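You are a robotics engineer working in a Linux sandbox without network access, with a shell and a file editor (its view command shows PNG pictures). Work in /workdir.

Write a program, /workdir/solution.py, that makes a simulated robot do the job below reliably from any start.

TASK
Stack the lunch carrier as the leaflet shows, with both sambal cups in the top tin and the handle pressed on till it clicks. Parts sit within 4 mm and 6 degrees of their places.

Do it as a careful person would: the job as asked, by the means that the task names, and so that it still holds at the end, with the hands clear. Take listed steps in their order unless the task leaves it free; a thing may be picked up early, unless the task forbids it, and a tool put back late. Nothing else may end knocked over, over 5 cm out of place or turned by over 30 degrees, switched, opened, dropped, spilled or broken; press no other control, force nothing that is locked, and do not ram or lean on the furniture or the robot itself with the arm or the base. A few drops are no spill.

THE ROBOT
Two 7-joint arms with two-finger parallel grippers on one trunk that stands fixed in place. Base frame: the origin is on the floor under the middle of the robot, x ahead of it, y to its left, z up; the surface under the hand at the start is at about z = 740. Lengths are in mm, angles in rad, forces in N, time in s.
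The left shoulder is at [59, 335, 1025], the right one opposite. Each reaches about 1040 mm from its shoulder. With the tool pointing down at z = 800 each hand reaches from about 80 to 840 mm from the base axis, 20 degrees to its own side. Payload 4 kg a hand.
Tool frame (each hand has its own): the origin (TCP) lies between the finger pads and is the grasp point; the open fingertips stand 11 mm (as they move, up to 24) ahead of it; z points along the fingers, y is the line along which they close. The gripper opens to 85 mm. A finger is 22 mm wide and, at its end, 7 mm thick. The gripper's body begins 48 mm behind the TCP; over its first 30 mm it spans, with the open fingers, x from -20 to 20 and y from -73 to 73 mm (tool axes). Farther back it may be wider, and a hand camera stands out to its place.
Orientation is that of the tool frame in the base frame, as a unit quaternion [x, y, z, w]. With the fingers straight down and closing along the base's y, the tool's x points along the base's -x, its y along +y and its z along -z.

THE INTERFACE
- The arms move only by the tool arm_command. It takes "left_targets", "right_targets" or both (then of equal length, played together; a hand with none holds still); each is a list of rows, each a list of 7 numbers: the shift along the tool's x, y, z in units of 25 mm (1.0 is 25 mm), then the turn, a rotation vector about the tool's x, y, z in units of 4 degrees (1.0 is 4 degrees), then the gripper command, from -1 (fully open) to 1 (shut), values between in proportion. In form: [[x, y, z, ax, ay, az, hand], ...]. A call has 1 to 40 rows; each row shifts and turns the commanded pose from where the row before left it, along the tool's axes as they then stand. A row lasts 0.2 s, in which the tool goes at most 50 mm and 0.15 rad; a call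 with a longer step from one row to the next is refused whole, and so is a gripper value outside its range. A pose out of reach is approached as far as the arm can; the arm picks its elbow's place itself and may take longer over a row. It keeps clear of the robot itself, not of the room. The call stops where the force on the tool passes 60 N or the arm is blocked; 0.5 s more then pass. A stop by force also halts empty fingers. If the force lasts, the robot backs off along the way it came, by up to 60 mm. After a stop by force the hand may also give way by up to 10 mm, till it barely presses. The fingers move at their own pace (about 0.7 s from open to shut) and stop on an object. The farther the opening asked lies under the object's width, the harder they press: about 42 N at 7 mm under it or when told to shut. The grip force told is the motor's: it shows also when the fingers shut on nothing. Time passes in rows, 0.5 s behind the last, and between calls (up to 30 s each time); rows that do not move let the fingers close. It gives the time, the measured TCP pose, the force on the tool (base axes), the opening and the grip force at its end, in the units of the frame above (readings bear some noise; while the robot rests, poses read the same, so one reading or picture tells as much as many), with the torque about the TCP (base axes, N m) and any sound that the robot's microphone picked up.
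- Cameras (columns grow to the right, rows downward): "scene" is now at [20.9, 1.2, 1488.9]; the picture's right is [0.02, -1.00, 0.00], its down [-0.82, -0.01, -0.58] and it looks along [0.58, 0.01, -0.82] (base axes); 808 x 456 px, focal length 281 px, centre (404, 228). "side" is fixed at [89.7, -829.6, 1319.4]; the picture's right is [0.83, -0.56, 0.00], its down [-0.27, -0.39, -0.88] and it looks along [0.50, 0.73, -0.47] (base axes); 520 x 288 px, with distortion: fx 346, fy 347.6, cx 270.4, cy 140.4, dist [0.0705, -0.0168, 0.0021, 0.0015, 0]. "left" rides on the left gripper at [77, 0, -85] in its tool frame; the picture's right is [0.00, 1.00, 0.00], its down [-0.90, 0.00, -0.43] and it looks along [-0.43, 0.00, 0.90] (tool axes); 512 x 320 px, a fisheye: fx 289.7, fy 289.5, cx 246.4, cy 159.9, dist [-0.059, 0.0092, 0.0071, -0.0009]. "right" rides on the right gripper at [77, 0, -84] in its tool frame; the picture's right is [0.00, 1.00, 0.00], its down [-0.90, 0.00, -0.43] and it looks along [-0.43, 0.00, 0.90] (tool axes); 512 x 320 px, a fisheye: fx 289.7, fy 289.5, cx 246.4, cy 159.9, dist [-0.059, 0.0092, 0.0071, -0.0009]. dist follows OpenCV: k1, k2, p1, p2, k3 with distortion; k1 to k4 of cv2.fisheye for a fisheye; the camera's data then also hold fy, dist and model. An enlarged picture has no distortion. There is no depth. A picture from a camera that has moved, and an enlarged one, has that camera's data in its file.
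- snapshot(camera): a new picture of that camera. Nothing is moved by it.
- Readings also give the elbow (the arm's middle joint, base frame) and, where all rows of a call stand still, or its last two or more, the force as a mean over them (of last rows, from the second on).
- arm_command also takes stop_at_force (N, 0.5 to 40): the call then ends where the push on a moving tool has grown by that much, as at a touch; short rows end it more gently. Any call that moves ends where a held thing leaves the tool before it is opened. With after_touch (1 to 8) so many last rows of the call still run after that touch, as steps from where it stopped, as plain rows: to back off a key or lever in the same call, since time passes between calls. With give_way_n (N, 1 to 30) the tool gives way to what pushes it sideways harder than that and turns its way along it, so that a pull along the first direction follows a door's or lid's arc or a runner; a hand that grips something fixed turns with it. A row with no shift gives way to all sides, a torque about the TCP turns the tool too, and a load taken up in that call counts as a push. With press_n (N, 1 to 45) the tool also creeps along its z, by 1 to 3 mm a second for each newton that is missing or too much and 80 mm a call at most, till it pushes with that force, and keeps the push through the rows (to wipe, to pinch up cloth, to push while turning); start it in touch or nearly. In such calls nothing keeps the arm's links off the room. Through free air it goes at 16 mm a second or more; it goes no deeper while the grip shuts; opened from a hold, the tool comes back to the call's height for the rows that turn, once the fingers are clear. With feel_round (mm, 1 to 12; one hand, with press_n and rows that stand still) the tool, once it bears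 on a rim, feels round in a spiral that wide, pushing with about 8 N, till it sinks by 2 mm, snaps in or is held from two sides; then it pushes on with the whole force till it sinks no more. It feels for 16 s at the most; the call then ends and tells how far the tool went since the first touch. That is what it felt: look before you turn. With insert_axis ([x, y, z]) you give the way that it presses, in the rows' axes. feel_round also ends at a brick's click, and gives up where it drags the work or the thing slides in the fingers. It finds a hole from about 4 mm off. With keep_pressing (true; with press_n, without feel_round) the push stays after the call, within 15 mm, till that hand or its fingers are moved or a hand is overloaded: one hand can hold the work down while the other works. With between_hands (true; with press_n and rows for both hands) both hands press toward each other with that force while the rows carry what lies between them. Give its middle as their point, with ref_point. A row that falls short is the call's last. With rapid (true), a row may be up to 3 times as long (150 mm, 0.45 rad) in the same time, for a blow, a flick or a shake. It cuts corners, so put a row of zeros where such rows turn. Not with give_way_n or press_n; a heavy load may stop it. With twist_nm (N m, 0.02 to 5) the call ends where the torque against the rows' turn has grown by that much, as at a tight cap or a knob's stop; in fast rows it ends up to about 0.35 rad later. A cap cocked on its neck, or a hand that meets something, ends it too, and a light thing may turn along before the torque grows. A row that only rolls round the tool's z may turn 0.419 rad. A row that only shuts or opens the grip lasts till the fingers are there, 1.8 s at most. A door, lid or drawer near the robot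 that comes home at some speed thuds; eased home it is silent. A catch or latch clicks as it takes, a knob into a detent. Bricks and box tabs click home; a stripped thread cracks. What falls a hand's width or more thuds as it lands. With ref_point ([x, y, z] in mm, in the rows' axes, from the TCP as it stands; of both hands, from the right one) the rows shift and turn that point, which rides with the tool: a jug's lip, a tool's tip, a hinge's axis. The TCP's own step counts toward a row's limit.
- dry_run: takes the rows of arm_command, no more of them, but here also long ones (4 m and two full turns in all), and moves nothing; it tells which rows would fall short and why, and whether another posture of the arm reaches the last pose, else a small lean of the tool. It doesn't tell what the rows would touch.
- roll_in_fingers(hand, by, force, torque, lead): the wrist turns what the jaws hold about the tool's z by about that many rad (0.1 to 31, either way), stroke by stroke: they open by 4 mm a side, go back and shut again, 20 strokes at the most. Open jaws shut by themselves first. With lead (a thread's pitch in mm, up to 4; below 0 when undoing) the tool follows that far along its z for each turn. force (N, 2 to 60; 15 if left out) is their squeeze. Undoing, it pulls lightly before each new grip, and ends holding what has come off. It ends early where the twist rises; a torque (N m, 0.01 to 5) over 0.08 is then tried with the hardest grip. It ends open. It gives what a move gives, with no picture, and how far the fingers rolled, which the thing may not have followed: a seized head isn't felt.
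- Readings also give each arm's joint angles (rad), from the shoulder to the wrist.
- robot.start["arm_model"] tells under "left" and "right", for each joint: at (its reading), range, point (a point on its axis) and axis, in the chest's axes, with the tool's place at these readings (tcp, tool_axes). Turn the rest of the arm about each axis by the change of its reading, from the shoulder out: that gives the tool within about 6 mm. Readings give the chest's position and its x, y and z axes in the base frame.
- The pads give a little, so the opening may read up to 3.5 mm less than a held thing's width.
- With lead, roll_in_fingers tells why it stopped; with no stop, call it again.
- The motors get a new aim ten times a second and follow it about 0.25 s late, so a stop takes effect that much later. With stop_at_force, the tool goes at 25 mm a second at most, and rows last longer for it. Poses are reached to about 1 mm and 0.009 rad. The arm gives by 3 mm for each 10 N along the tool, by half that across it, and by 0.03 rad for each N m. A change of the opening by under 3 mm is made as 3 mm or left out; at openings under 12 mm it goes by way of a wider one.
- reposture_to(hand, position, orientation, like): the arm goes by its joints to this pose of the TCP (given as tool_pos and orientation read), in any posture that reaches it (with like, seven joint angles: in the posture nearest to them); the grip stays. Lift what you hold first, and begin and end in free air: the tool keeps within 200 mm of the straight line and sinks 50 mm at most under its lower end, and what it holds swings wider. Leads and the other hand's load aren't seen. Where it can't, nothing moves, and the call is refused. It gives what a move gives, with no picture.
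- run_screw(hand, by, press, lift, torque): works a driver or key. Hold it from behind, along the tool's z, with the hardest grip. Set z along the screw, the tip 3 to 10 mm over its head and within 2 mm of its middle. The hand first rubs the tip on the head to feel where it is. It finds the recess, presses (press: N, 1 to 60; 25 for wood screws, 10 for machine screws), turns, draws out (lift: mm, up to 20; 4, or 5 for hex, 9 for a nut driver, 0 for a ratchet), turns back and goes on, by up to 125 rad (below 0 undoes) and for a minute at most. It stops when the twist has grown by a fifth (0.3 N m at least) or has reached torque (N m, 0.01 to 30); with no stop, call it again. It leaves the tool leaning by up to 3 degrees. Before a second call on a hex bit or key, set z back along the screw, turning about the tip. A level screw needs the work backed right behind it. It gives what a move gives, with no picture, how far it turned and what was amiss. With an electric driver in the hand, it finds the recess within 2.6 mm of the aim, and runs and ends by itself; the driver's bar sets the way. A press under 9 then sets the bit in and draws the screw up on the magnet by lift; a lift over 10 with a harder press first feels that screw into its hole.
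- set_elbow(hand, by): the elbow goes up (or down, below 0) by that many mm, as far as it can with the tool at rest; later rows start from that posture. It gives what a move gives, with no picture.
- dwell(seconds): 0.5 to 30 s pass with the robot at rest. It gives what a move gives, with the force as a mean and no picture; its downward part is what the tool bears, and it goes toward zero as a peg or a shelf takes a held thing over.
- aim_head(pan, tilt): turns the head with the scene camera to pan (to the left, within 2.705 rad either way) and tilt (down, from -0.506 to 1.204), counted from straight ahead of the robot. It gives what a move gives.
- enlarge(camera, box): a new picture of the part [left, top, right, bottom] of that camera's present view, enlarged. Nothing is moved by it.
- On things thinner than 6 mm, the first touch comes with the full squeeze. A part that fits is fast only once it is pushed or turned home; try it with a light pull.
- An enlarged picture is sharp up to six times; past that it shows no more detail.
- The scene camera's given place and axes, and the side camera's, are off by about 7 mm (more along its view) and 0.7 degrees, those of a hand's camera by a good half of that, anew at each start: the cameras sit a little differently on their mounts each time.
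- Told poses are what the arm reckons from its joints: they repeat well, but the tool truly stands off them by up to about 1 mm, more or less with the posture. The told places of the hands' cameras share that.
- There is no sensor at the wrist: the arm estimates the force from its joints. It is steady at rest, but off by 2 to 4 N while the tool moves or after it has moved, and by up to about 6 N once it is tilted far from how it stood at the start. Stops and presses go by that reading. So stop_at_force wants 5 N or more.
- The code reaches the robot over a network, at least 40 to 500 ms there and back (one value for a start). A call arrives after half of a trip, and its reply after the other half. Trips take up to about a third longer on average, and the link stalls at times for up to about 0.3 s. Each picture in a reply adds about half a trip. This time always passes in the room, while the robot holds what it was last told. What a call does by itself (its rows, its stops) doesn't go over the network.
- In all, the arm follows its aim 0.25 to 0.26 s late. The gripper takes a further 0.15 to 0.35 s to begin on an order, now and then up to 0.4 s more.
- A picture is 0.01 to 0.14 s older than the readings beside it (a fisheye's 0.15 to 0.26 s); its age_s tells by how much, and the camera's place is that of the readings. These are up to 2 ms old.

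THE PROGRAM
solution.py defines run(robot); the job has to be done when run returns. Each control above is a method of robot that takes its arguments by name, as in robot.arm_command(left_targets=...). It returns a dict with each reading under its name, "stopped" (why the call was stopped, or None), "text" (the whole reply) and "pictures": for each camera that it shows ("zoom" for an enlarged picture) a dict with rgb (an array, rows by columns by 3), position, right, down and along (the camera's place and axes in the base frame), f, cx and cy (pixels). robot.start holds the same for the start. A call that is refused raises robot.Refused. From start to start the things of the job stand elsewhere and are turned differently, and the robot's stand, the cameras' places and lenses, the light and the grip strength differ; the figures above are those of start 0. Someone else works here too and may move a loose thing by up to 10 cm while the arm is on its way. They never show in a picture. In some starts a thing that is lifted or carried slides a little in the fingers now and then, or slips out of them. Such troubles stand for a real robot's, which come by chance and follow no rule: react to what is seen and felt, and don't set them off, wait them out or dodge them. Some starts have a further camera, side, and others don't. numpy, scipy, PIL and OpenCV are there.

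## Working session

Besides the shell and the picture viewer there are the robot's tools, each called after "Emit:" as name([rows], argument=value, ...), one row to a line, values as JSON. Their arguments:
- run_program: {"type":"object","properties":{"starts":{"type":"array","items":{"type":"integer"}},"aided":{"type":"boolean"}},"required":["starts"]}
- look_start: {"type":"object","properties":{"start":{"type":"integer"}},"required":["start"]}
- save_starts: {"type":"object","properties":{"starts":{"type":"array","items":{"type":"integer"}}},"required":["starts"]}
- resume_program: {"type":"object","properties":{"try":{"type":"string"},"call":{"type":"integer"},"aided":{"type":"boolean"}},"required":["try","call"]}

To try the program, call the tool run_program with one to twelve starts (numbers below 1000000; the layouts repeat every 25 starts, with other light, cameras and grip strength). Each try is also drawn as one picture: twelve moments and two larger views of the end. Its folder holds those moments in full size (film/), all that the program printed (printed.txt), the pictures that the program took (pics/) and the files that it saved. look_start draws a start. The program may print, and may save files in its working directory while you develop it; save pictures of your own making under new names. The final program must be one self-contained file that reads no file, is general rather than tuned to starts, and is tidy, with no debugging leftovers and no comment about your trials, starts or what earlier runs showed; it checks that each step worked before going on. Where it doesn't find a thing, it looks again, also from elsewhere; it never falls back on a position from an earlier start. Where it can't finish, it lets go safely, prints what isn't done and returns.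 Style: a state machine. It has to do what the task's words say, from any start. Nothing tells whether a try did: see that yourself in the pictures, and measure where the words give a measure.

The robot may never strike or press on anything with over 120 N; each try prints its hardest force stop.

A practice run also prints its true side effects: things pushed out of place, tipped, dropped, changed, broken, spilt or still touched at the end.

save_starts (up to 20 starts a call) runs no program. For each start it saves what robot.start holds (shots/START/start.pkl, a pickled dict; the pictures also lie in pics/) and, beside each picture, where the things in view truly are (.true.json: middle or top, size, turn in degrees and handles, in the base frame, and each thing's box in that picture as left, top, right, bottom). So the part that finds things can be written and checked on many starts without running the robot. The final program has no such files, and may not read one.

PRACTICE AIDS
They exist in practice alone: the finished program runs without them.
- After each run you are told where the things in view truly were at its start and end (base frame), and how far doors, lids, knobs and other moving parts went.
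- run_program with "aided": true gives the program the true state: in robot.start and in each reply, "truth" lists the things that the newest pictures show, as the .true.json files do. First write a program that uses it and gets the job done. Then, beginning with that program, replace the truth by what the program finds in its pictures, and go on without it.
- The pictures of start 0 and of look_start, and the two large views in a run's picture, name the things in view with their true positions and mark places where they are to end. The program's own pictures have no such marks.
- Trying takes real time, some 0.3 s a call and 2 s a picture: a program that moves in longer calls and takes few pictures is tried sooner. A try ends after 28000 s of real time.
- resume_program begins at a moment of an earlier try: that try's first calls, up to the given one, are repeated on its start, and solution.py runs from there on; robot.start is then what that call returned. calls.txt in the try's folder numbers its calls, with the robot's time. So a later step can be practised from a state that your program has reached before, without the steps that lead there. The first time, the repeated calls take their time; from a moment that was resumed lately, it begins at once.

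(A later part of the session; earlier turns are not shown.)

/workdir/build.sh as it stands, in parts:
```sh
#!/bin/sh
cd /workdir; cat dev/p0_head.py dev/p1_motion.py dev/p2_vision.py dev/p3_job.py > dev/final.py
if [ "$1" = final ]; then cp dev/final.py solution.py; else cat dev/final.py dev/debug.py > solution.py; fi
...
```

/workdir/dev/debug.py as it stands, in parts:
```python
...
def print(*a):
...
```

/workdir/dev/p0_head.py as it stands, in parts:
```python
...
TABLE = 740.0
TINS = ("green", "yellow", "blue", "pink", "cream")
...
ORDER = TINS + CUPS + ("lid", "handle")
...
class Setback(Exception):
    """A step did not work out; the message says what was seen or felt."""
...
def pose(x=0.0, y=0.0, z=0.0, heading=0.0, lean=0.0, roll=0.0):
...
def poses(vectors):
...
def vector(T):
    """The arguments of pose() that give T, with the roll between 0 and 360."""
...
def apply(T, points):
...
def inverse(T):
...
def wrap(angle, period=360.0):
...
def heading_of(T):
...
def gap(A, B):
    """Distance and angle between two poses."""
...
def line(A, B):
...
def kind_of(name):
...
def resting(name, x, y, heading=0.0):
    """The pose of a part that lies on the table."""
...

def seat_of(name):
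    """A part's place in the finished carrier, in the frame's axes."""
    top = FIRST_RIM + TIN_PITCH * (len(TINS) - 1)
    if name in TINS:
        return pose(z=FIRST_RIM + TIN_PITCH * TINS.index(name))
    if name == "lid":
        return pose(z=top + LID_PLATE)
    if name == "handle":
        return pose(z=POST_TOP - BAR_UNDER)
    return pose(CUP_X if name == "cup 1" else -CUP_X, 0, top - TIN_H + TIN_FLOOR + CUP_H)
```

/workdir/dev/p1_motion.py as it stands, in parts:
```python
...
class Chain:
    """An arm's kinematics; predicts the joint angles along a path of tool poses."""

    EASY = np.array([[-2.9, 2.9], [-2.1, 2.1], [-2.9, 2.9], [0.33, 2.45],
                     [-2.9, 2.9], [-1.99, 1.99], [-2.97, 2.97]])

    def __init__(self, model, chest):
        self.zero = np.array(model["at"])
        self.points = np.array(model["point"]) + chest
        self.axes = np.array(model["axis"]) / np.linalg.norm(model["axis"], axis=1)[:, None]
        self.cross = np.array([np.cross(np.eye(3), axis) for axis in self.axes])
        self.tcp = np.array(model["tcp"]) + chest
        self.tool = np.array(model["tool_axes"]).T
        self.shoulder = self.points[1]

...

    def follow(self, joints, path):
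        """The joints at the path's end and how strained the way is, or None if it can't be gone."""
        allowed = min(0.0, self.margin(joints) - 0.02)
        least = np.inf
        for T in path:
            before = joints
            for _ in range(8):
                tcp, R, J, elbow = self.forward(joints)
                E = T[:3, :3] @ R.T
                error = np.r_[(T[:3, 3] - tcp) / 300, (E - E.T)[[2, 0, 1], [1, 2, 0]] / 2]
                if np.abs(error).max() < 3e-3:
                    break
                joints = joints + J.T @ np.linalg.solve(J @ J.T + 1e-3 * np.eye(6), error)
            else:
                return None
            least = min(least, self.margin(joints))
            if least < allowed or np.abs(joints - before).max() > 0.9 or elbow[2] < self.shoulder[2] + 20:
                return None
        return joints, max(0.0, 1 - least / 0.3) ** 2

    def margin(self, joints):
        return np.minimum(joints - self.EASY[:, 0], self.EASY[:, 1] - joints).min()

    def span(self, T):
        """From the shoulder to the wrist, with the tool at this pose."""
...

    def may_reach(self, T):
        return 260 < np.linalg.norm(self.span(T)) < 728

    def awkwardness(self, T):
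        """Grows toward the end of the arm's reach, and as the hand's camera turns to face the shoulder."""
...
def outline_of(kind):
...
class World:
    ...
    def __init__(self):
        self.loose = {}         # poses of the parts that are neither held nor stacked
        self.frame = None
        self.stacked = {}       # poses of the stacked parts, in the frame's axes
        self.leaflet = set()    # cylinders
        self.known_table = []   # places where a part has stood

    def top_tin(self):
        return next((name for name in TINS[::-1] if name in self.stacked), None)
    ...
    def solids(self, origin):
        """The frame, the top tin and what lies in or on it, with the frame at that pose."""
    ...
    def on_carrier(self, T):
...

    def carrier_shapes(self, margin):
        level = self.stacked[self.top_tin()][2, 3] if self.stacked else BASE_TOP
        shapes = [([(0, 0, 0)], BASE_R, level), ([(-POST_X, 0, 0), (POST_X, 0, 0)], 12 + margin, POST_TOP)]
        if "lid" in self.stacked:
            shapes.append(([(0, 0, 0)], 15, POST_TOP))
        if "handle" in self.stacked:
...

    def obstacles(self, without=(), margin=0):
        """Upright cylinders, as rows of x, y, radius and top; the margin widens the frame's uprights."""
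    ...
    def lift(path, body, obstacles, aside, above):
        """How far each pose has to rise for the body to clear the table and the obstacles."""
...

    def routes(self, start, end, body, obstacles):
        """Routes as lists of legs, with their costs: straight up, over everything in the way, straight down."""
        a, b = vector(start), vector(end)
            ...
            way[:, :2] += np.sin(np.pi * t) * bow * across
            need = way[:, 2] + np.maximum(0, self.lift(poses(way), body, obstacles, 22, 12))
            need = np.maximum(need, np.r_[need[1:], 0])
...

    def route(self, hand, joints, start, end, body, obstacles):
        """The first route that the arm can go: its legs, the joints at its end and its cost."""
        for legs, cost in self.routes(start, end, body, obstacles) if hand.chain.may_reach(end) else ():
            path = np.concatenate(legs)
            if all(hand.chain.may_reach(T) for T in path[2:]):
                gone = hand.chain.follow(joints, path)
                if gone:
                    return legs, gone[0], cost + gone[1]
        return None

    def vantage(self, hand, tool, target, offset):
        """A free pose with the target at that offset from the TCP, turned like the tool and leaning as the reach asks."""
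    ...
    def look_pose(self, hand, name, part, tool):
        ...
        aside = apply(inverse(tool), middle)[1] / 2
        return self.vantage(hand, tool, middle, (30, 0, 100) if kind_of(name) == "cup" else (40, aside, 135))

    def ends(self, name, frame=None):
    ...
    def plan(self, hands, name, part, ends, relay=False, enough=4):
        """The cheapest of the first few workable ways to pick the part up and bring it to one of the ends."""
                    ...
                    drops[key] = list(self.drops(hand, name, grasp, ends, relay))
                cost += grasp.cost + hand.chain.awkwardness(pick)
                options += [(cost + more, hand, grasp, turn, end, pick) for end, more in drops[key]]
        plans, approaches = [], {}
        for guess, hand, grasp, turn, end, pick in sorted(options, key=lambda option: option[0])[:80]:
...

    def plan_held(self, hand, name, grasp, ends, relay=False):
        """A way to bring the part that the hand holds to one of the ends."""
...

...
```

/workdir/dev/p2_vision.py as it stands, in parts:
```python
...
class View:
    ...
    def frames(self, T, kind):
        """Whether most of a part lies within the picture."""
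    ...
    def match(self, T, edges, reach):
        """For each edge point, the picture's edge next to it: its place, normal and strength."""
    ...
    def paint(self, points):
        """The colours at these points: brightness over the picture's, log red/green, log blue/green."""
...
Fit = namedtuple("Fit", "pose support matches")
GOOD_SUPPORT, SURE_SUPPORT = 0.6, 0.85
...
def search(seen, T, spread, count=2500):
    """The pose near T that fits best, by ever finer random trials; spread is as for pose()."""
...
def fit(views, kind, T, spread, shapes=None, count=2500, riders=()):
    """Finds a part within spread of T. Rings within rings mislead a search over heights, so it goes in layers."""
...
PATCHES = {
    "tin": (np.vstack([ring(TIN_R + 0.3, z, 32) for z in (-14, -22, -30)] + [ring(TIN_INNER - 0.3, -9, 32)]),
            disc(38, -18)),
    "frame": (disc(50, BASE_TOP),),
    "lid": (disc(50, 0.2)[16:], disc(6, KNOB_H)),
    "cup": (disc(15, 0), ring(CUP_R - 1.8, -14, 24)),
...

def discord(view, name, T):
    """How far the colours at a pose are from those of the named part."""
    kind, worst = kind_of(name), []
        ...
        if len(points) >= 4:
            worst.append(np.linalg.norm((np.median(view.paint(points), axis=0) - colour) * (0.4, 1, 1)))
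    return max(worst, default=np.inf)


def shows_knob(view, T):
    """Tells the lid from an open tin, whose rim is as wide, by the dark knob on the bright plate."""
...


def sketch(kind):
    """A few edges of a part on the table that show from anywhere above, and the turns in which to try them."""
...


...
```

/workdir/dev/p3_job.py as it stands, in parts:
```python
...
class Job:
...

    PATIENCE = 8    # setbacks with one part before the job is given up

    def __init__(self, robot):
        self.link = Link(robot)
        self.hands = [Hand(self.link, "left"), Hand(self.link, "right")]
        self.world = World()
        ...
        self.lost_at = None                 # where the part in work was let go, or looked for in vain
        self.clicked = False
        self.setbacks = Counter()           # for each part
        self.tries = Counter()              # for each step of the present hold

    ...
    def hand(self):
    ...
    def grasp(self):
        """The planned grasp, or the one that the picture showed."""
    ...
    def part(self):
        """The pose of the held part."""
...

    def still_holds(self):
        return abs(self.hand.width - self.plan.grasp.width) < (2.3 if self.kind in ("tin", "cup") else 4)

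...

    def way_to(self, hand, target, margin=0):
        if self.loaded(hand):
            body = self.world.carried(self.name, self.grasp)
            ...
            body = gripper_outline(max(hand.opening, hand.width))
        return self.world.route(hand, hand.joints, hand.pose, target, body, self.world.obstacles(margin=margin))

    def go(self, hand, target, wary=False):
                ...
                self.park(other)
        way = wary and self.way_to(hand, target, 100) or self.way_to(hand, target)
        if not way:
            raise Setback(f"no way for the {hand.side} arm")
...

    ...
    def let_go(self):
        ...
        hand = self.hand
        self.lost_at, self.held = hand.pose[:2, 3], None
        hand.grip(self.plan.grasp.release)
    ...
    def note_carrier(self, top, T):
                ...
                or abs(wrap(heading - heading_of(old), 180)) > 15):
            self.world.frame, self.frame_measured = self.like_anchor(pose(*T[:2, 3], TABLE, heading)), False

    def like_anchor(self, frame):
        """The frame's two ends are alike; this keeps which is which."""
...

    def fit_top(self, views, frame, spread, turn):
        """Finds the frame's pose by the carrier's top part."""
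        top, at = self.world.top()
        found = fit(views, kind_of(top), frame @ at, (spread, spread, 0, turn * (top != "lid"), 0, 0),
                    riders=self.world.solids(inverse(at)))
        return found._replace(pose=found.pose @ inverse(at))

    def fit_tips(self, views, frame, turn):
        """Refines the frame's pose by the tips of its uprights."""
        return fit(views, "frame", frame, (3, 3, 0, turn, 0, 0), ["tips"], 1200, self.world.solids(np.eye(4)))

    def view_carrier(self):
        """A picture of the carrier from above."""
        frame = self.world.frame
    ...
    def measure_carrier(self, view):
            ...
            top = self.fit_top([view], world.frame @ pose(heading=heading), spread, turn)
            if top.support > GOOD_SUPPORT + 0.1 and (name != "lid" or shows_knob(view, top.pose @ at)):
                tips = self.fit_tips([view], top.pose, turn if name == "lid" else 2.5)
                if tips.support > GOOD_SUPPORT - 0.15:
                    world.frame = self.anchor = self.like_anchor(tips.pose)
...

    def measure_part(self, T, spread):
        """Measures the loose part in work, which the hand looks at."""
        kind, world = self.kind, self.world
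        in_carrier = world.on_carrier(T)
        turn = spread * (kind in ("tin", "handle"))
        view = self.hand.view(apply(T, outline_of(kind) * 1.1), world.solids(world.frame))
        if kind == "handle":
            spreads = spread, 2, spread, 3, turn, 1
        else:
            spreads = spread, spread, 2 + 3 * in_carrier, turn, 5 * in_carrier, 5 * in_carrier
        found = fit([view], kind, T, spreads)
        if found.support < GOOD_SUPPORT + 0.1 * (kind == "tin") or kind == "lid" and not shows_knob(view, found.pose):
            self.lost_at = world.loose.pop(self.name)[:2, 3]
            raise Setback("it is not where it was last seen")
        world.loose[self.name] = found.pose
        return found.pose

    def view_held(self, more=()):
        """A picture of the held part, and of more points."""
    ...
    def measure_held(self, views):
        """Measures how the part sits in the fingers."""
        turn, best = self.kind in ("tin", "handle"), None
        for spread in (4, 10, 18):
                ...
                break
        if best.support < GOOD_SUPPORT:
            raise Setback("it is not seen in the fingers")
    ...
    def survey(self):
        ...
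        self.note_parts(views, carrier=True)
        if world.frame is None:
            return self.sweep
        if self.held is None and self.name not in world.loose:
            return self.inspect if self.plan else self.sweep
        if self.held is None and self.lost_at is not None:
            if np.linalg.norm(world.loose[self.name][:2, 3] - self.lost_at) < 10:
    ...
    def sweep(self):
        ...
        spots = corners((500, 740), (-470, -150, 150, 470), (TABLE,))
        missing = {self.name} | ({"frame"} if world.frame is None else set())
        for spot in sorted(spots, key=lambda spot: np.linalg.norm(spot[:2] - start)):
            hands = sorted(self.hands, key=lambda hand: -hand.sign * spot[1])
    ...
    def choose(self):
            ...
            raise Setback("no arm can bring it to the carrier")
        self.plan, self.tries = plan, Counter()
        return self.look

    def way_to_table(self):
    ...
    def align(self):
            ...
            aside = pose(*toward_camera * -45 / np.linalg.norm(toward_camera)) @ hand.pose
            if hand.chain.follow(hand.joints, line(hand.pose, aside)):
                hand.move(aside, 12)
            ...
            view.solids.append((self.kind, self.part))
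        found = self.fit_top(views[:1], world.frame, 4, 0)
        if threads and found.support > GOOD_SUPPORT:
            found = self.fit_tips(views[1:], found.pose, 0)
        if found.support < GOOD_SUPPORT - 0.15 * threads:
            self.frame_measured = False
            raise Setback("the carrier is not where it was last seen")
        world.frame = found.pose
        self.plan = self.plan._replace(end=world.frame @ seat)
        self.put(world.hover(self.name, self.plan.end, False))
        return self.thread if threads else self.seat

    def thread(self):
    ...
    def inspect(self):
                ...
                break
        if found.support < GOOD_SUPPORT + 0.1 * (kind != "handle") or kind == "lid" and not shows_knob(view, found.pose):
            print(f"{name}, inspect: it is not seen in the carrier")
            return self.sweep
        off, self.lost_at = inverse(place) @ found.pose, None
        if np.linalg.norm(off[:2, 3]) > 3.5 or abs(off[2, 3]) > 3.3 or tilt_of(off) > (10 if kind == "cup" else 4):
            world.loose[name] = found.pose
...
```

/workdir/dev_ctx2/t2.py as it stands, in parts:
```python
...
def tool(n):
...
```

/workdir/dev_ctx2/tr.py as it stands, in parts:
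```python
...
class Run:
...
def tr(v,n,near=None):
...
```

```bash
cd /workdir && cat /tmp/tf.txt && python3 - <<'E'
p='dev/p1_motion.py'; s=open(p).read()
def rep(a,b,n=1):
    global s
    assert s.count(a)>=1,a
    assert n!=1 or s.count(a)==1,a
    s=s.replace(a,b)
rep('''                     [-2.9, 2.9], [-1.99, 1.99], [-2.97, 2.97]])
''','''                     [-2.9, 2.9], [-1.99, 1.99], [-2.97, 2.97]])
    SPARE = np.array([0.12, 0.08, 0.12, 0.0, 0.12, 0.035, 0.06])[:, None] * (-1, 1) + np.outer(np.eye(7)[3], (-0.14, 0.06))
''') if 0 else None
rep('''    EASY = np.array([[-2.9, 2.9], [-2.1, 2.1], [-2.9, 2.9], [0.33, 2.45],
                     [-2.9, 2.9], [-1.99, 1.99], [-2.97, 2.97]])
''','''    EASY = np.array([[-2.9, -2.1, -2.9, 0.33, -2.9, -1.99, -2.97], [2.9, 2.1, 2.9, 2.45, 2.9, 1.99, 2.97]])
    UTMOST = np.array([[-3.0, -2.17, -3.0, 0.19, -3.0, -2.025, -3.03], [3.0, 2.17, 3.0, 2.5, 3.0, 2.025, 3.03]])
''')
rep('''    def follow(self, joints, path):
        """The joints at the path's end and how strained the way is, or None if it can't be gone."""
        allowed = min(0.0, self.margin(joints) - 0.02)
''','''    def follow(self, joints, path, tight=False):
        """The joints at the path's end and how strained the way is, or None if it can't be gone."""
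        low, high = self.UTMOST if tight else self.EASY
        allowed = min(0.0, np.minimum(joints - low, high - joints).min() - 0.02)
''')
rep("least = min(least, self.margin(joints))","least = min(least, *(joints - low), *(high - joints))")
rep('''    def margin(self, joints):
        return np.minimum(joints - self.EASY[:, 0], self.EASY[:, 1] - joints).min()

''','')
rep('''    def may_reach(self, T):
        return 260 < np.linalg.norm(self.span(T)) < 728
''','''    def may_reach(self, T, tight=False):
        return 260 < np.linalg.norm(self.span(T)) < (732 if tight else 725)
''')
rep("def routes(self, start, end, body, obstacles):","def routes(self, start, end, body, obstacles, room):")
rep("self.lift(poses(way), body, obstacles, 22, 12))","self.lift(poses(way), body, obstacles, 22 * room, 12 * room))")
rep('''    def route(self, hand, joints, start, end, body, obstacles):
        """The first route that the arm can go: its legs, the joints at its end and its cost."""
        for legs, cost in self.routes(start, end, body, obstacles) if hand.chain.may_reach(end) else ():
            path = np.concatenate(legs)
            if all(hand.chain.may_reach(T) for T in path[2:]):
                gone = hand.chain.follow(joints, path)
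''','''    def route(self, hand, joints, start, end, body, obstacles, tight=False):
        """The first route that the arm can go: its legs, the joints at its end and its cost.

        A tight route passes nearer to things and to the joints' limits than any plan counts on.
        """
        if not hand.chain.may_reach(end, tight):
            return None
        for legs, cost in self.routes(start, end, body, obstacles, 0.7 if tight else 1.0):
            path = np.concatenate(legs)
            if all(hand.chain.may_reach(T, tight) for T in path[2:]):
                gone = hand.chain.follow(joints, path, tight)
''')
rep('''        self.known_table = []   # places where a part has stood
''','''        self.known_table = []   # places where a part has stood
        self.attempts = Counter()
''')
rep('''                cost += grasp.cost + hand.chain.awkwardness(pick)
''','''                cost += grasp.cost + hand.chain.awkwardness(pick)
                cost += max(0, self.attempts[name, hand.side, key, relay] - 1)
''')
rep('''    def plan_held(self''','''    def note_attempt(self, name, plan):
        """A grasp that has been tried again and again counts as dearer, so that another gets its turn."""
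        self.attempts[name, plan.hand.side, plan.grasp.tool.tobytes(), plan.relay] += 1

    def plan_held(self''')
rep('''        return self.vantage(hand, tool, middle, (30, 0, 100) if kind_of(name) == "cup" else (40, aside, 135))
''','''        offset = {"cup": (30, 0, 100), "handle": (22, aside, 135)}.get(kind_of(name), (40, aside, 135))
        return self.vantage(hand, tool, middle, offset)
''')
open(p,'w').write(s)

p='dev/p3_job.py'; s=open(p).read()
rep('''    PATIENCE = 8    # setbacks with one part before the job is given up
''','''    PATIENCE = 8    # setbacks with one part before the job is given up
    # How far a part may sit off in the fingers, as for pose(); the pads fix it along the line on which they close.
    PLAY = {"tin": (18, 18, 18, 18, 18, 18), "cup": (18, 2, 18, 0, 18, 1.5), "lid": (18, 2, 18, 0, 18, 1.5),
            "handle": (18, 18, 3, 18, 1.5, 18)}
''')
rep('''        self.clicked = False
''','''        self.handled = None                 # the part that was in a hand last
        self.swept = False
        self.clicked = False
''')
rep('''    def way_to(self, hand, target, margin=0):
''','''    def way_to(self, hand, target, margin=0, tight=False):
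''')
rep("hand.joints, hand.pose, target, body, self.world.obstacles(margin=margin))","hand.joints, hand.pose, target, body, self.world.obstacles(margin=margin), tight)")
rep("        way = wary and self.way_to(hand, target, 100) or self.way_to(hand, target)\n",
    "        way = wary and self.way_to(hand, target, 100) or self.way_to(hand, target) or self.way_to(hand, target, tight=True)\n")
rep("self.lost_at, self.held = hand.pose[:2, 3], None","self.lost_at, self.handled, self.held = hand.pose[:2, 3], self.name, None")
a=s.index('    def fit_top('); b=s.index('    def view_carrier(')
s=s[:a]+'''    def fit_top(self, views, frame, spread, turn):
        """Finds the frame's pose by the carrier's top part."""
        top, at = self.world.top()
        spreads = spread, spread, 3 if top == "lid" else 1.2, turn * (top != "lid"), 0, 0
        found = fit(views, kind_of(top), frame @ at, spreads, riders=self.world.solids(inverse(at)))
        return found._replace(pose=standing(found.pose @ inverse(at)))

    def fit_tips(self, views, frame, spreads):
        """Refines the frame's pose by the tips of its uprights."""
        found = fit(views, "frame", frame, spreads, ["tips"], 1200, self.world.solids(np.eye(4)))
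        return found._replace(pose=standing(found.pose))

'''+s[b:]
rep('''                tips = self.fit_tips([view], top.pose, turn if name == "lid" else 2.5)
''','''                spreads = 3, 3, 0, turn if name == "lid" else 2.5, 0, 0
                tips = top if world.tips_covered() else self.fit_tips([view], top.pose, spreads)
''')
rep("self.like_anchor(pose(*T[:2, 3], TABLE, heading)), False","self.like_anchor(resting(\"frame\", *T[:2, 3], heading)), False")
a=s.index('    def measure_part('); b=s.index('    def view_held(')
s=s[:a]+'''    def measure_part(self, T, spread):
        """Measures the loose part in work, which the hand looks at."""
        name, kind, world = self.name, self.kind, self.world
        turn = spread * (kind in ("tin", "handle"))
        view = self.hand.view(apply(T, outline_of(kind) * 1.1), world.solids(world.frame))
        if world.on_carrier(T):
            found = fit([view], kind, T, (spread, spread, 5, turn, 5, 5))
        else:
            spreads = (spread, 1, spread, 0, turn, 0) if kind == "handle" else (spread, spread, 2, turn, 0, 0)
            found = fit([view], kind, T, spreads)
            found = found._replace(pose=resting(name, *found.pose[:2, 3], heading_of(found.pose)))
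        if found.support < GOOD_SUPPORT + 0.1 * (kind == "tin") or not looks_like(view, name, found.pose):
            self.lost_at = world.loose.pop(name)[:2, 3]
            raise Setback("it is not where it was last seen")
        world.loose[name] = found.pose
        return found.pose

'''+s[b:]
a=s.index('        turn, best = self.kind in ("tin", "handle"), None'); b=s.index('        if best.support < GOOD_SUPPORT:')
s=s[:a]+'''        best = Fit(self.part, 0.0, [])
        for spread in (2, 4, 10, 18):
            found = fit(views, self.kind, self.part, np.minimum(spread, self.PLAY[self.kind]))
            if found.support > best.support + 0.03:
                best = found
            if best.support > SURE_SUPPORT:
                break
'''+s[b:]
rep('''(name != "lid" or shows_knob(view, top.pose @ at)):''','''(name != "lid" or looks_like(view, name, top.pose @ at)):''')
rep('''        if world.frame is None:
            return self.sweep
        if self.held is None and self.name not in world.loose:
            return self.inspect if self.plan else self.sweep
''','''        if world.frame is None or not self.swept and self.unseen():
            return self.sweep
        self.swept = True
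        if self.held is None and self.name not in world.loose:
            return self.inspect if self.handled == self.name else self.sweep
''')
rep('''        missing = {self.name} | ({"frame"} if world.frame is None else set())
''','''        missing, self.swept = self.unseen() | {self.name}, True
''')
rep('''    def still_holds(self):''','''    def unseen(self):
        world = self.world
        return set(ORDER) - set(world.loose) - set(world.stacked) | ({"frame"} if world.frame is None else set())

    def still_holds(self):''')
rep('''        self.plan, self.tries = plan, Counter()
''','''        self.plan, self.tries = plan, Counter()
        world.note_attempt(name, plan)
''')
a=s.index('        found = self.fit_top(views[:1], world.frame, 4, 0)'); b=s.index('        world.frame = found.pose\n        self.plan')
s=s[:a]+'''        found = self.fit_top(views[:1], world.frame, 4, 0)
        seen = found.support > GOOD_SUPPORT and gap(found.pose, world.frame)[0] < 5
        if seen and self.kind == "tin":
            found = self.fit_tips(views[1:], found.pose, (3, 3, 0, 0, 0, 0))
        elif seen and self.kind == "handle":
            # From the side, a picture shows well only how far out a tip stands.
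            found = self.fit_tips(views[1:], world.frame, (4, 0.7, 3, 0, 0, 0))
        if not seen or found.support < GOOD_SUPPORT - 0.15:
            self.frame_measured = False
            raise Setback("the carrier is not where it was last seen")
'''+s[b:]
rep("if hand.chain.follow(hand.joints, line(hand.pose, aside)):","if hand.chain.follow(hand.joints, line(hand.pose, aside), tight=True):")
rep('''        if found.support < GOOD_SUPPORT + 0.1 * (kind != "handle") or kind == "lid" and not shows_knob(view, found.pose):
''','''        if found.support < GOOD_SUPPORT + 0.1 * (kind != "handle") or not looks_like(view, name, found.pose):
''')
rep("or abs(off[2, 3]) > 3.3 or tilt_of","or not -6 < off[2, 3] < 3.3 or tilt_of")
open(p,'w').write(s)

p='dev/p1_motion.py'; s=open(p).read()
rep('''    def carrier_shapes(''','''    def tips_covered(self):
        return "handle" in self.stacked or "handle" in self.loose and self.on_carrier(self.loose["handle"])

    def carrier_shapes(''')
open(p,'w').write(s)

p='dev/p0_head.py'; s=open(p).read()
rep('''def seat_of(name):''','''def standing(frame):
    """The frame's pose, put flat on the table."""
    return resting("frame", *frame[:2, 3], heading_of(frame))


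def seat_of(name):''')
open(p,'w').write(s)

p='dev/p2_vision.py'; s=open(p).read()
a=s.index('def shows_knob('); b=s.index('def sketch(')
s=s[:a]+'''def looks_like(view, name, T):
    """Tells parts with the same round edge apart: a tin by its colours, the lid by the dark knob on its bright plate."""
    if name in TINS:
        return discord(view, name, T) <= min(discord(view, other, T) for other in TINS) + 0.1
    if name == "lid":
        plate, knob = (np.median(view.paint(apply(T, patch))[:, 0]) for patch in PATCHES["lid"])
        return plate - knob > 0.7
    return True


'''+s[b:]
open(p,'w').write(s)
E
./build.sh
cat > dev/t15.py <<'E'
exec(open('dev/tr.py').read())
# colour check of tins in look / inspect views
for d in (0,10,19,21):
    R=Run(f'runs/011_start{d}'); L=open(R.d+'/printed.txt').read().split('\n'); out=f'{d}'
    for i,l in enumerate(L):
        m=re.match(r'\[\d+s #\d+\] (.*) (look|inspect)$',l)
        if not m or m[1] not in TINS: continue
        ns=[]
        for k in L[i+1:i+3]:
            q=re.search(r'fit#(\d+) tin',k)
            if q and int(q[1]) not in ns: ns.append(int(q[1]))
        for n in ns:
            v=R.view(n)
            try: T=tr(v,m[1])
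            except ValueError: continue
            if not v.frames(T,'tin'): continue
            ds={t:discord(v,t,T) for t in TINS}; own=ds.pop(m[1]); out+=f' {m[1][:2]}{m[2][0]} {own:.1f}/{min(ds.values()):.1f}'
    print(out,flush=True)
E
python3 dev/t15.py
```

```text
25 |gr 0.76 |ye 0.80 |bl 0.78 |pi 0.76 |cr 0.92 |cu 0.85 |li 0.89 |fr 0.72 |ha 0.67 8s
26 |gr 0.74 |ye 0.61 |bl 0.52 |pi 0.65 |cr 0.68 x0.22 |cu 0.84 |li 0.70 |fr 0.62(6) |ha 0.71 9s
27 |gr 0.81 |ye 0.65 |bl 0.73 |pi 0.79 |cr 0.61 |cu 0.89 |li 0.84 |fr 0.54(5) |ha 0.70 8s
28 |gr 0.87 |ye 0.86 |bl 0.80 |pi 0.76 |cr 0.91 x0.18 |cu 0.89 |li 0.95 |fr 0.86 |ha 0.77 8s
29 |gr 0.80 |ye 0.71 |bl 0.61 |pi 0.61 |cr 0.76 x0.17 |cu 0.89 |li 0.92 |fr 0.80 |ha 0.53 8s
30 |gr 0.79 |ye 0.86 |bl 0.74 |pi 0.70 |cr 0.88 x0.19 |cu 0.93 |li 0.92 |fr 0.79 |ha 0.72 8s
1706 dev/final.py
0 grl 0.3/0.4 grl 0.2/0.5 gri 0.6/0.3 yel 0.3/0.8 yel 0.4/0.9 yei 0.5/0.7 bll 0.1/0.7 bll 0.2/0.7 bli 0.2/0.7 pil 0.3/1.0 pil 0.3/0.7 pii 0.2/0.9 crl 0.1/0.6 crl 0.1/0.5 cri 0.1/0.6
10 grl 0.3/0.3 grl 0.1/0.5 gri 0.5/0.3 yel 0.2/0.8 yel 0.1/1.0 yei 0.6/0.8 bll 0.3/0.5 bll 0.1/0.7 bli 0.2/0.6 pil 0.4/0.6 pil 0.2/0.7 pil 0.2/0.6 pil 0.3/0.6 pii 0.2/0.6 crl 0.2/0.5 crl 0.1/0.5 cri 0.1/0.5
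19 grl 0.1/0.5 grl 0.1/0.5 yel 0.2/0.9 yel 0.2/0.9 yei 0.4/0.8 bll 0.4/0.6 bll 0.1/0.6 bli 0.3/0.6 pil 0.3/0.9 pil 0.2/0.6 pii 0.2/0.8 crl 0.1/0.5 crl 0.1/0.5 cri 0.1/0.5
21 grl 0.5/0.2 grl 0.3/0.3 gri 0.5/0.1 yel 0.1/0.9 yel 0.2/0.9 yei 0.6/0.8 bll 0.3/0.6 bll 0.3/0.6 bli 0.4/0.6 pil 0.2/0.8 pil 0.2/0.7 pii 0.1/0.8 crl 0.2/0.6 crl 0.1/0.6 cri 0.2/0.6
```

```bash
cd /workdir && python3 - <<'E'
p='dev/p2_vision.py'; s=open(p).read()
s=s.replace('''def discord(view, name, T):
    """How far the colours at a pose are from those of the named part."""''','''def discord(view, name, T, brightness=0.4):
    """How far the colours at a pose are from those of the named part; brightness weighs that much against hue."""''')
s=s.replace("- colour) * (0.4, 1, 1)))","- colour) * (brightness, 1, 1)))")
s=s.replace("discord(view, name, T) <= min(discord(view, other, T) for other in TINS) + 0.1","discord(view, name, T, 0) <= min(discord(view, other, T, 0) for other in TINS) + 0.12")
open(p,'w').write(s)
E
sed -i 's/discord(v,t,T)/discord(v,t,T,0)/; s/:.1f}/:.2f}/g' dev/t15.py; python3 dev/t15.py
```

```text
0 grl 0.25/0.30 grl 0.14/0.49 gri 0.49/0.26 yel 0.29/0.81 yel 0.33/0.94 yei 0.50/0.64 bll 0.12/0.62 bll 0.08/0.66 bli 0.21/0.51 pil 0.24/0.90 pil 0.30/0.68 pii 0.18/0.85 crl 0.13/0.47 crl 0.06/0.50 cri 0.14/0.48
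10 grl 0.32/0.17 grl 0.09/0.41 gri 0.52/0.24 yel 0.13/0.84 yel 0.06/0.94 yei 0.62/0.70 bll 0.34/0.42 bll 0.13/0.69 bli 0.24/0.45 pil 0.36/0.60 pil 0.16/0.63 pil 0.21/0.55 pil 0.27/0.55 pii 0.22/0.56 crl 0.08/0.46 crl 0.03/0.48 cri 0.11/0.48
19 grl 0.09/0.40 grl 0.02/0.49 yel 0.22/0.91 yel 0.17/0.92 yei 0.37/0.67 bll 0.36/0.53 bll 0.10/0.60 bli 0.29/0.53 pil 0.31/0.91 pil 0.16/0.60 pii 0.15/0.79 crl 0.08/0.43 crl 0.08/0.48 cri 0.10/0.45
21 grl 0.36/0.17 grl 0.24/0.29 gri 0.45/0.14 yel 0.13/0.87 yel 0.12/0.90 yei 0.56/0.70 bll 0.29/0.61 bll 0.25/0.63 bli 0.39/0.56 pil 0.17/0.77 pil 0.14/0.68 pii 0.12/0.78 crl 0.12/0.48 crl 0.06/0.50 cri 0.13/0.49
```

```bash
cd /workdir && python3 - <<'E'
p='dev/p2_vision.py'; s=open(p).read()
s=s.replace('''def discord(view, name, T, brightness=0.4):
    """How far the colours at a pose are from those of the named part; brightness weighs that much against hue."""''','''def discord(view, name, T):
    """How far the colours at a pose are from those of the named part."""''')
s=s.replace("- colour) * (brightness, 1, 1)))","- colour) * (0.4, 1, 1)))")
a=s.index('def looks_like('); b=s.index('def sketch(')
s=s[:a]+'''def lacks_knob(view, name, T):
    """Tells an open tin from the lid, which is as wide but has a dark knob on a bright plate."""
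    if name != "lid":
        return False
    plate, knob = (np.median(view.paint(apply(T, patch))[:, 0]) for patch in PATCHES["lid"])
    return plate - knob < 0.7


'''+s[b:]
open(p,'w').write(s)
p='dev/p3_job.py'; s=open(p).read()
s=s.replace('''(name != "lid" or looks_like(view, name, top.pose @ at)):''','''not lacks_knob(view, name, top.pose @ at):''')
s=s.replace("not looks_like(","lacks_knob(")
open(p,'w').write(s)
E
./build.sh
cat > dev/t16.py <<'E'
exec(open('dev/tr.py').read())
PLAY = {"tin": (18, 18, 18, 18, 18, 18), "cup": (18, 2, 18, 0, 18, 1.5), "lid": (18, 2, 18, 0, 18, 1.5),"handle": (18, 18, 3, 18, 1.5, 18)}
def mh(views,kind,P):
    best=Fit(P,0,[])
    for spread in (2,4,10,18):
        f=fit(views,kind,P,np.minimum(spread,PLAY[kind]))
        if f.support>best.support+0.03: best=f
        if best.support>SURE_SUPPORT: break
    return best,spread
rng=np.random.default_rng(1)
for d in (0,19,21):
    R=Run(f'runs/011_start{d}'); L=open(R.d+'/printed.txt').read().split('\n')
    for i,l in enumerate(L):
        m=re.match(r'\[\d+s #\d+\] (cup .|lid) (take|align)$',l)
        if not m: continue
        q=re.search(r'fit#(\d+)',L[i+1])
        if not q: continue
        n=int(q[1]); v=R.view(n); kind=kind_of(m[1]); T=tr(v,kind); T=pose(*T[:3,3],heading_of(v.tool)); out=f'{d} {m[1]} {m[2]} #{n}'
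        for P in (T@pose(.7,.7,.5),T@pose(5,0,-5,0,8,0)):
            f,sp=mh([v],kind,P); out+=f' | s{sp} {f.support:.2f} {wrap(vector(inverse(T)@f.pose)).round(1)[[0,1,2,4,5]]}'
        print(re.sub(' +',' ',out),flush=True)
E
python3 dev/t16.py
```

```text
1704 dev/final.py
0 cup 1 take #180 | s2 0.92 [-1.4 0.5 -1.1 1.2 -0.3] | s10 0.89 [-2.1 0.6 -1.6 1.6 -0.2]
0 cup 1 align #182 | s2 0.86 [-1. 1.1 -0.5 0.3 0.1] | s10 0.86 [-0.9 1.1 -0.4 0.3 0. ]
0 cup 1 align #190 | s2 0.89 [-0.6 1.4 -0.6 -0.2 0.1] | s10 0.89 [-0.6 1.4 -0.6 -0.2 0. ]
0 cup 1 take #216 | s2 0.97 [-2.8 -1.6 -1.5 0.2 -0. ] | s10 0.96 [-2.8 -1.6 -1.6 0.3 0.1]
0 cup 1 align #218 | s2 0.93 [-2.2 -0.5 -1. -0.4 -0.4] | s10 0.96 [-2.3 -0.5 -1.2 -0.3 -0.4]
0 cup 2 take #240 | s2 0.97 [ 0.1 0.7 -1.1 1. -0.7] | s4 0.90 [-0.5 0.8 -3.2 5.3 -1. ]
0 cup 2 align #242 | s2 0.91 [-0.7 -0. -0.6 -4.2 0.5] | s18 0.87 [-1.4 0.6 -4.6 3.9 -1.6]
0 lid take #265 | s2 1.00 [ 0.1 0.7 -0. 0.7 -0.2] | s10 0.99 [ 0.1 0.7 -0. 0.7 -0.2]
0 lid align #268 | s2 0.93 [-0.6 1.3 -0. 0.6 -0.2] | s4 0.89 [-0.6 1.3 -0. 0.6 -0.2]
19 cup 1 take #181 | s2 0.93 [ 0.7 0.7 -2.6 8. 0.2] | s2 0.93 [ 0.9 0.8 -2.6 9.6 -0.9]
19 cup 1 align #183 | s2 0.85 [-0.7 0.3 -2.6 1.6 -1.7] | s10 0.87 [-0.7 0.3 -2.6 1.1 -1.6]
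19 cup 2 take #227 | s2 0.96 [-0.6 -0.2 -1.5 0.5 -0. ] | s10 0.96 [-0.6 -0.2 -1.6 0.7 0. ]
19 cup 2 take #245 | s2 0.94 [-0.9 0.8 -1.1 0.1 0.3] | s10 0.86 [-1.7 0.8 -3.6 4.7 0.4]
19 cup 2 align #247 | s2 0.91 [-0.9 0.1 -1. 0.1 0.6] | s4 0.89 [-0.9 0.2 -1.1 0.3 0.6]
19 lid take #267 | s2 1.00 [ 0.1 0.5 0.4 0.3 -0. ] | s4 1.00 [ 0.1 0.5 0.4 0.4 -0. ]
19 lid take #285 | s2 1.00 [ 0.6 0.9 0.2 0.4 -0. ] | s4 1.00 [ 0.6 0.9 0.2 0.4 -0. ]
19 lid align #288 | s18 0.73 [-0.8 1.1 0.3 3.2 -0.1] | s18 0.72 [-0.8 1.1 0.3 3.2 -0.1]
21 cup 1 take #178 | s2 0.94 [ 0.1 -0.1 -0.7 0.7 -0.1] | s10 0.97 [ 0.1 -0.1 -0.6 0.6 -0.1]
21 cup 1 align #180 | s2 0.93 [-1. 0.3 -0.4 -0.7 -0. ] | s10 0.87 [-1. 0.3 -0.5 -0.7 -0.1]
21 cup 2 take #200 | s2 0.99 [ 0. 0.3 -1. 0.4 -0.1] | s10 0.96 [-0.1 0.4 -1.1 0.6 -0.2]
21 cup 2 align #202 | s2 0.96 [-1. 0.3 -0.2 -0.7 -0.3] | s10 0.92 [-1. 0.4 -0.3 -0.6 -0.4]
21 lid take #223 | s2 1.00 [ 0.4 0.1 -0.2 0.4 -0.2] | s4 1.00 [ 0.4 0.1 -0.2 0.4 -0.2]
21 lid align #226 | s2 1.00 [-0.6 -0.1 -0.6 -1. 0.2] | s4 0.99 [-0.6 -0.1 -0.6 -1. 0.3]
```

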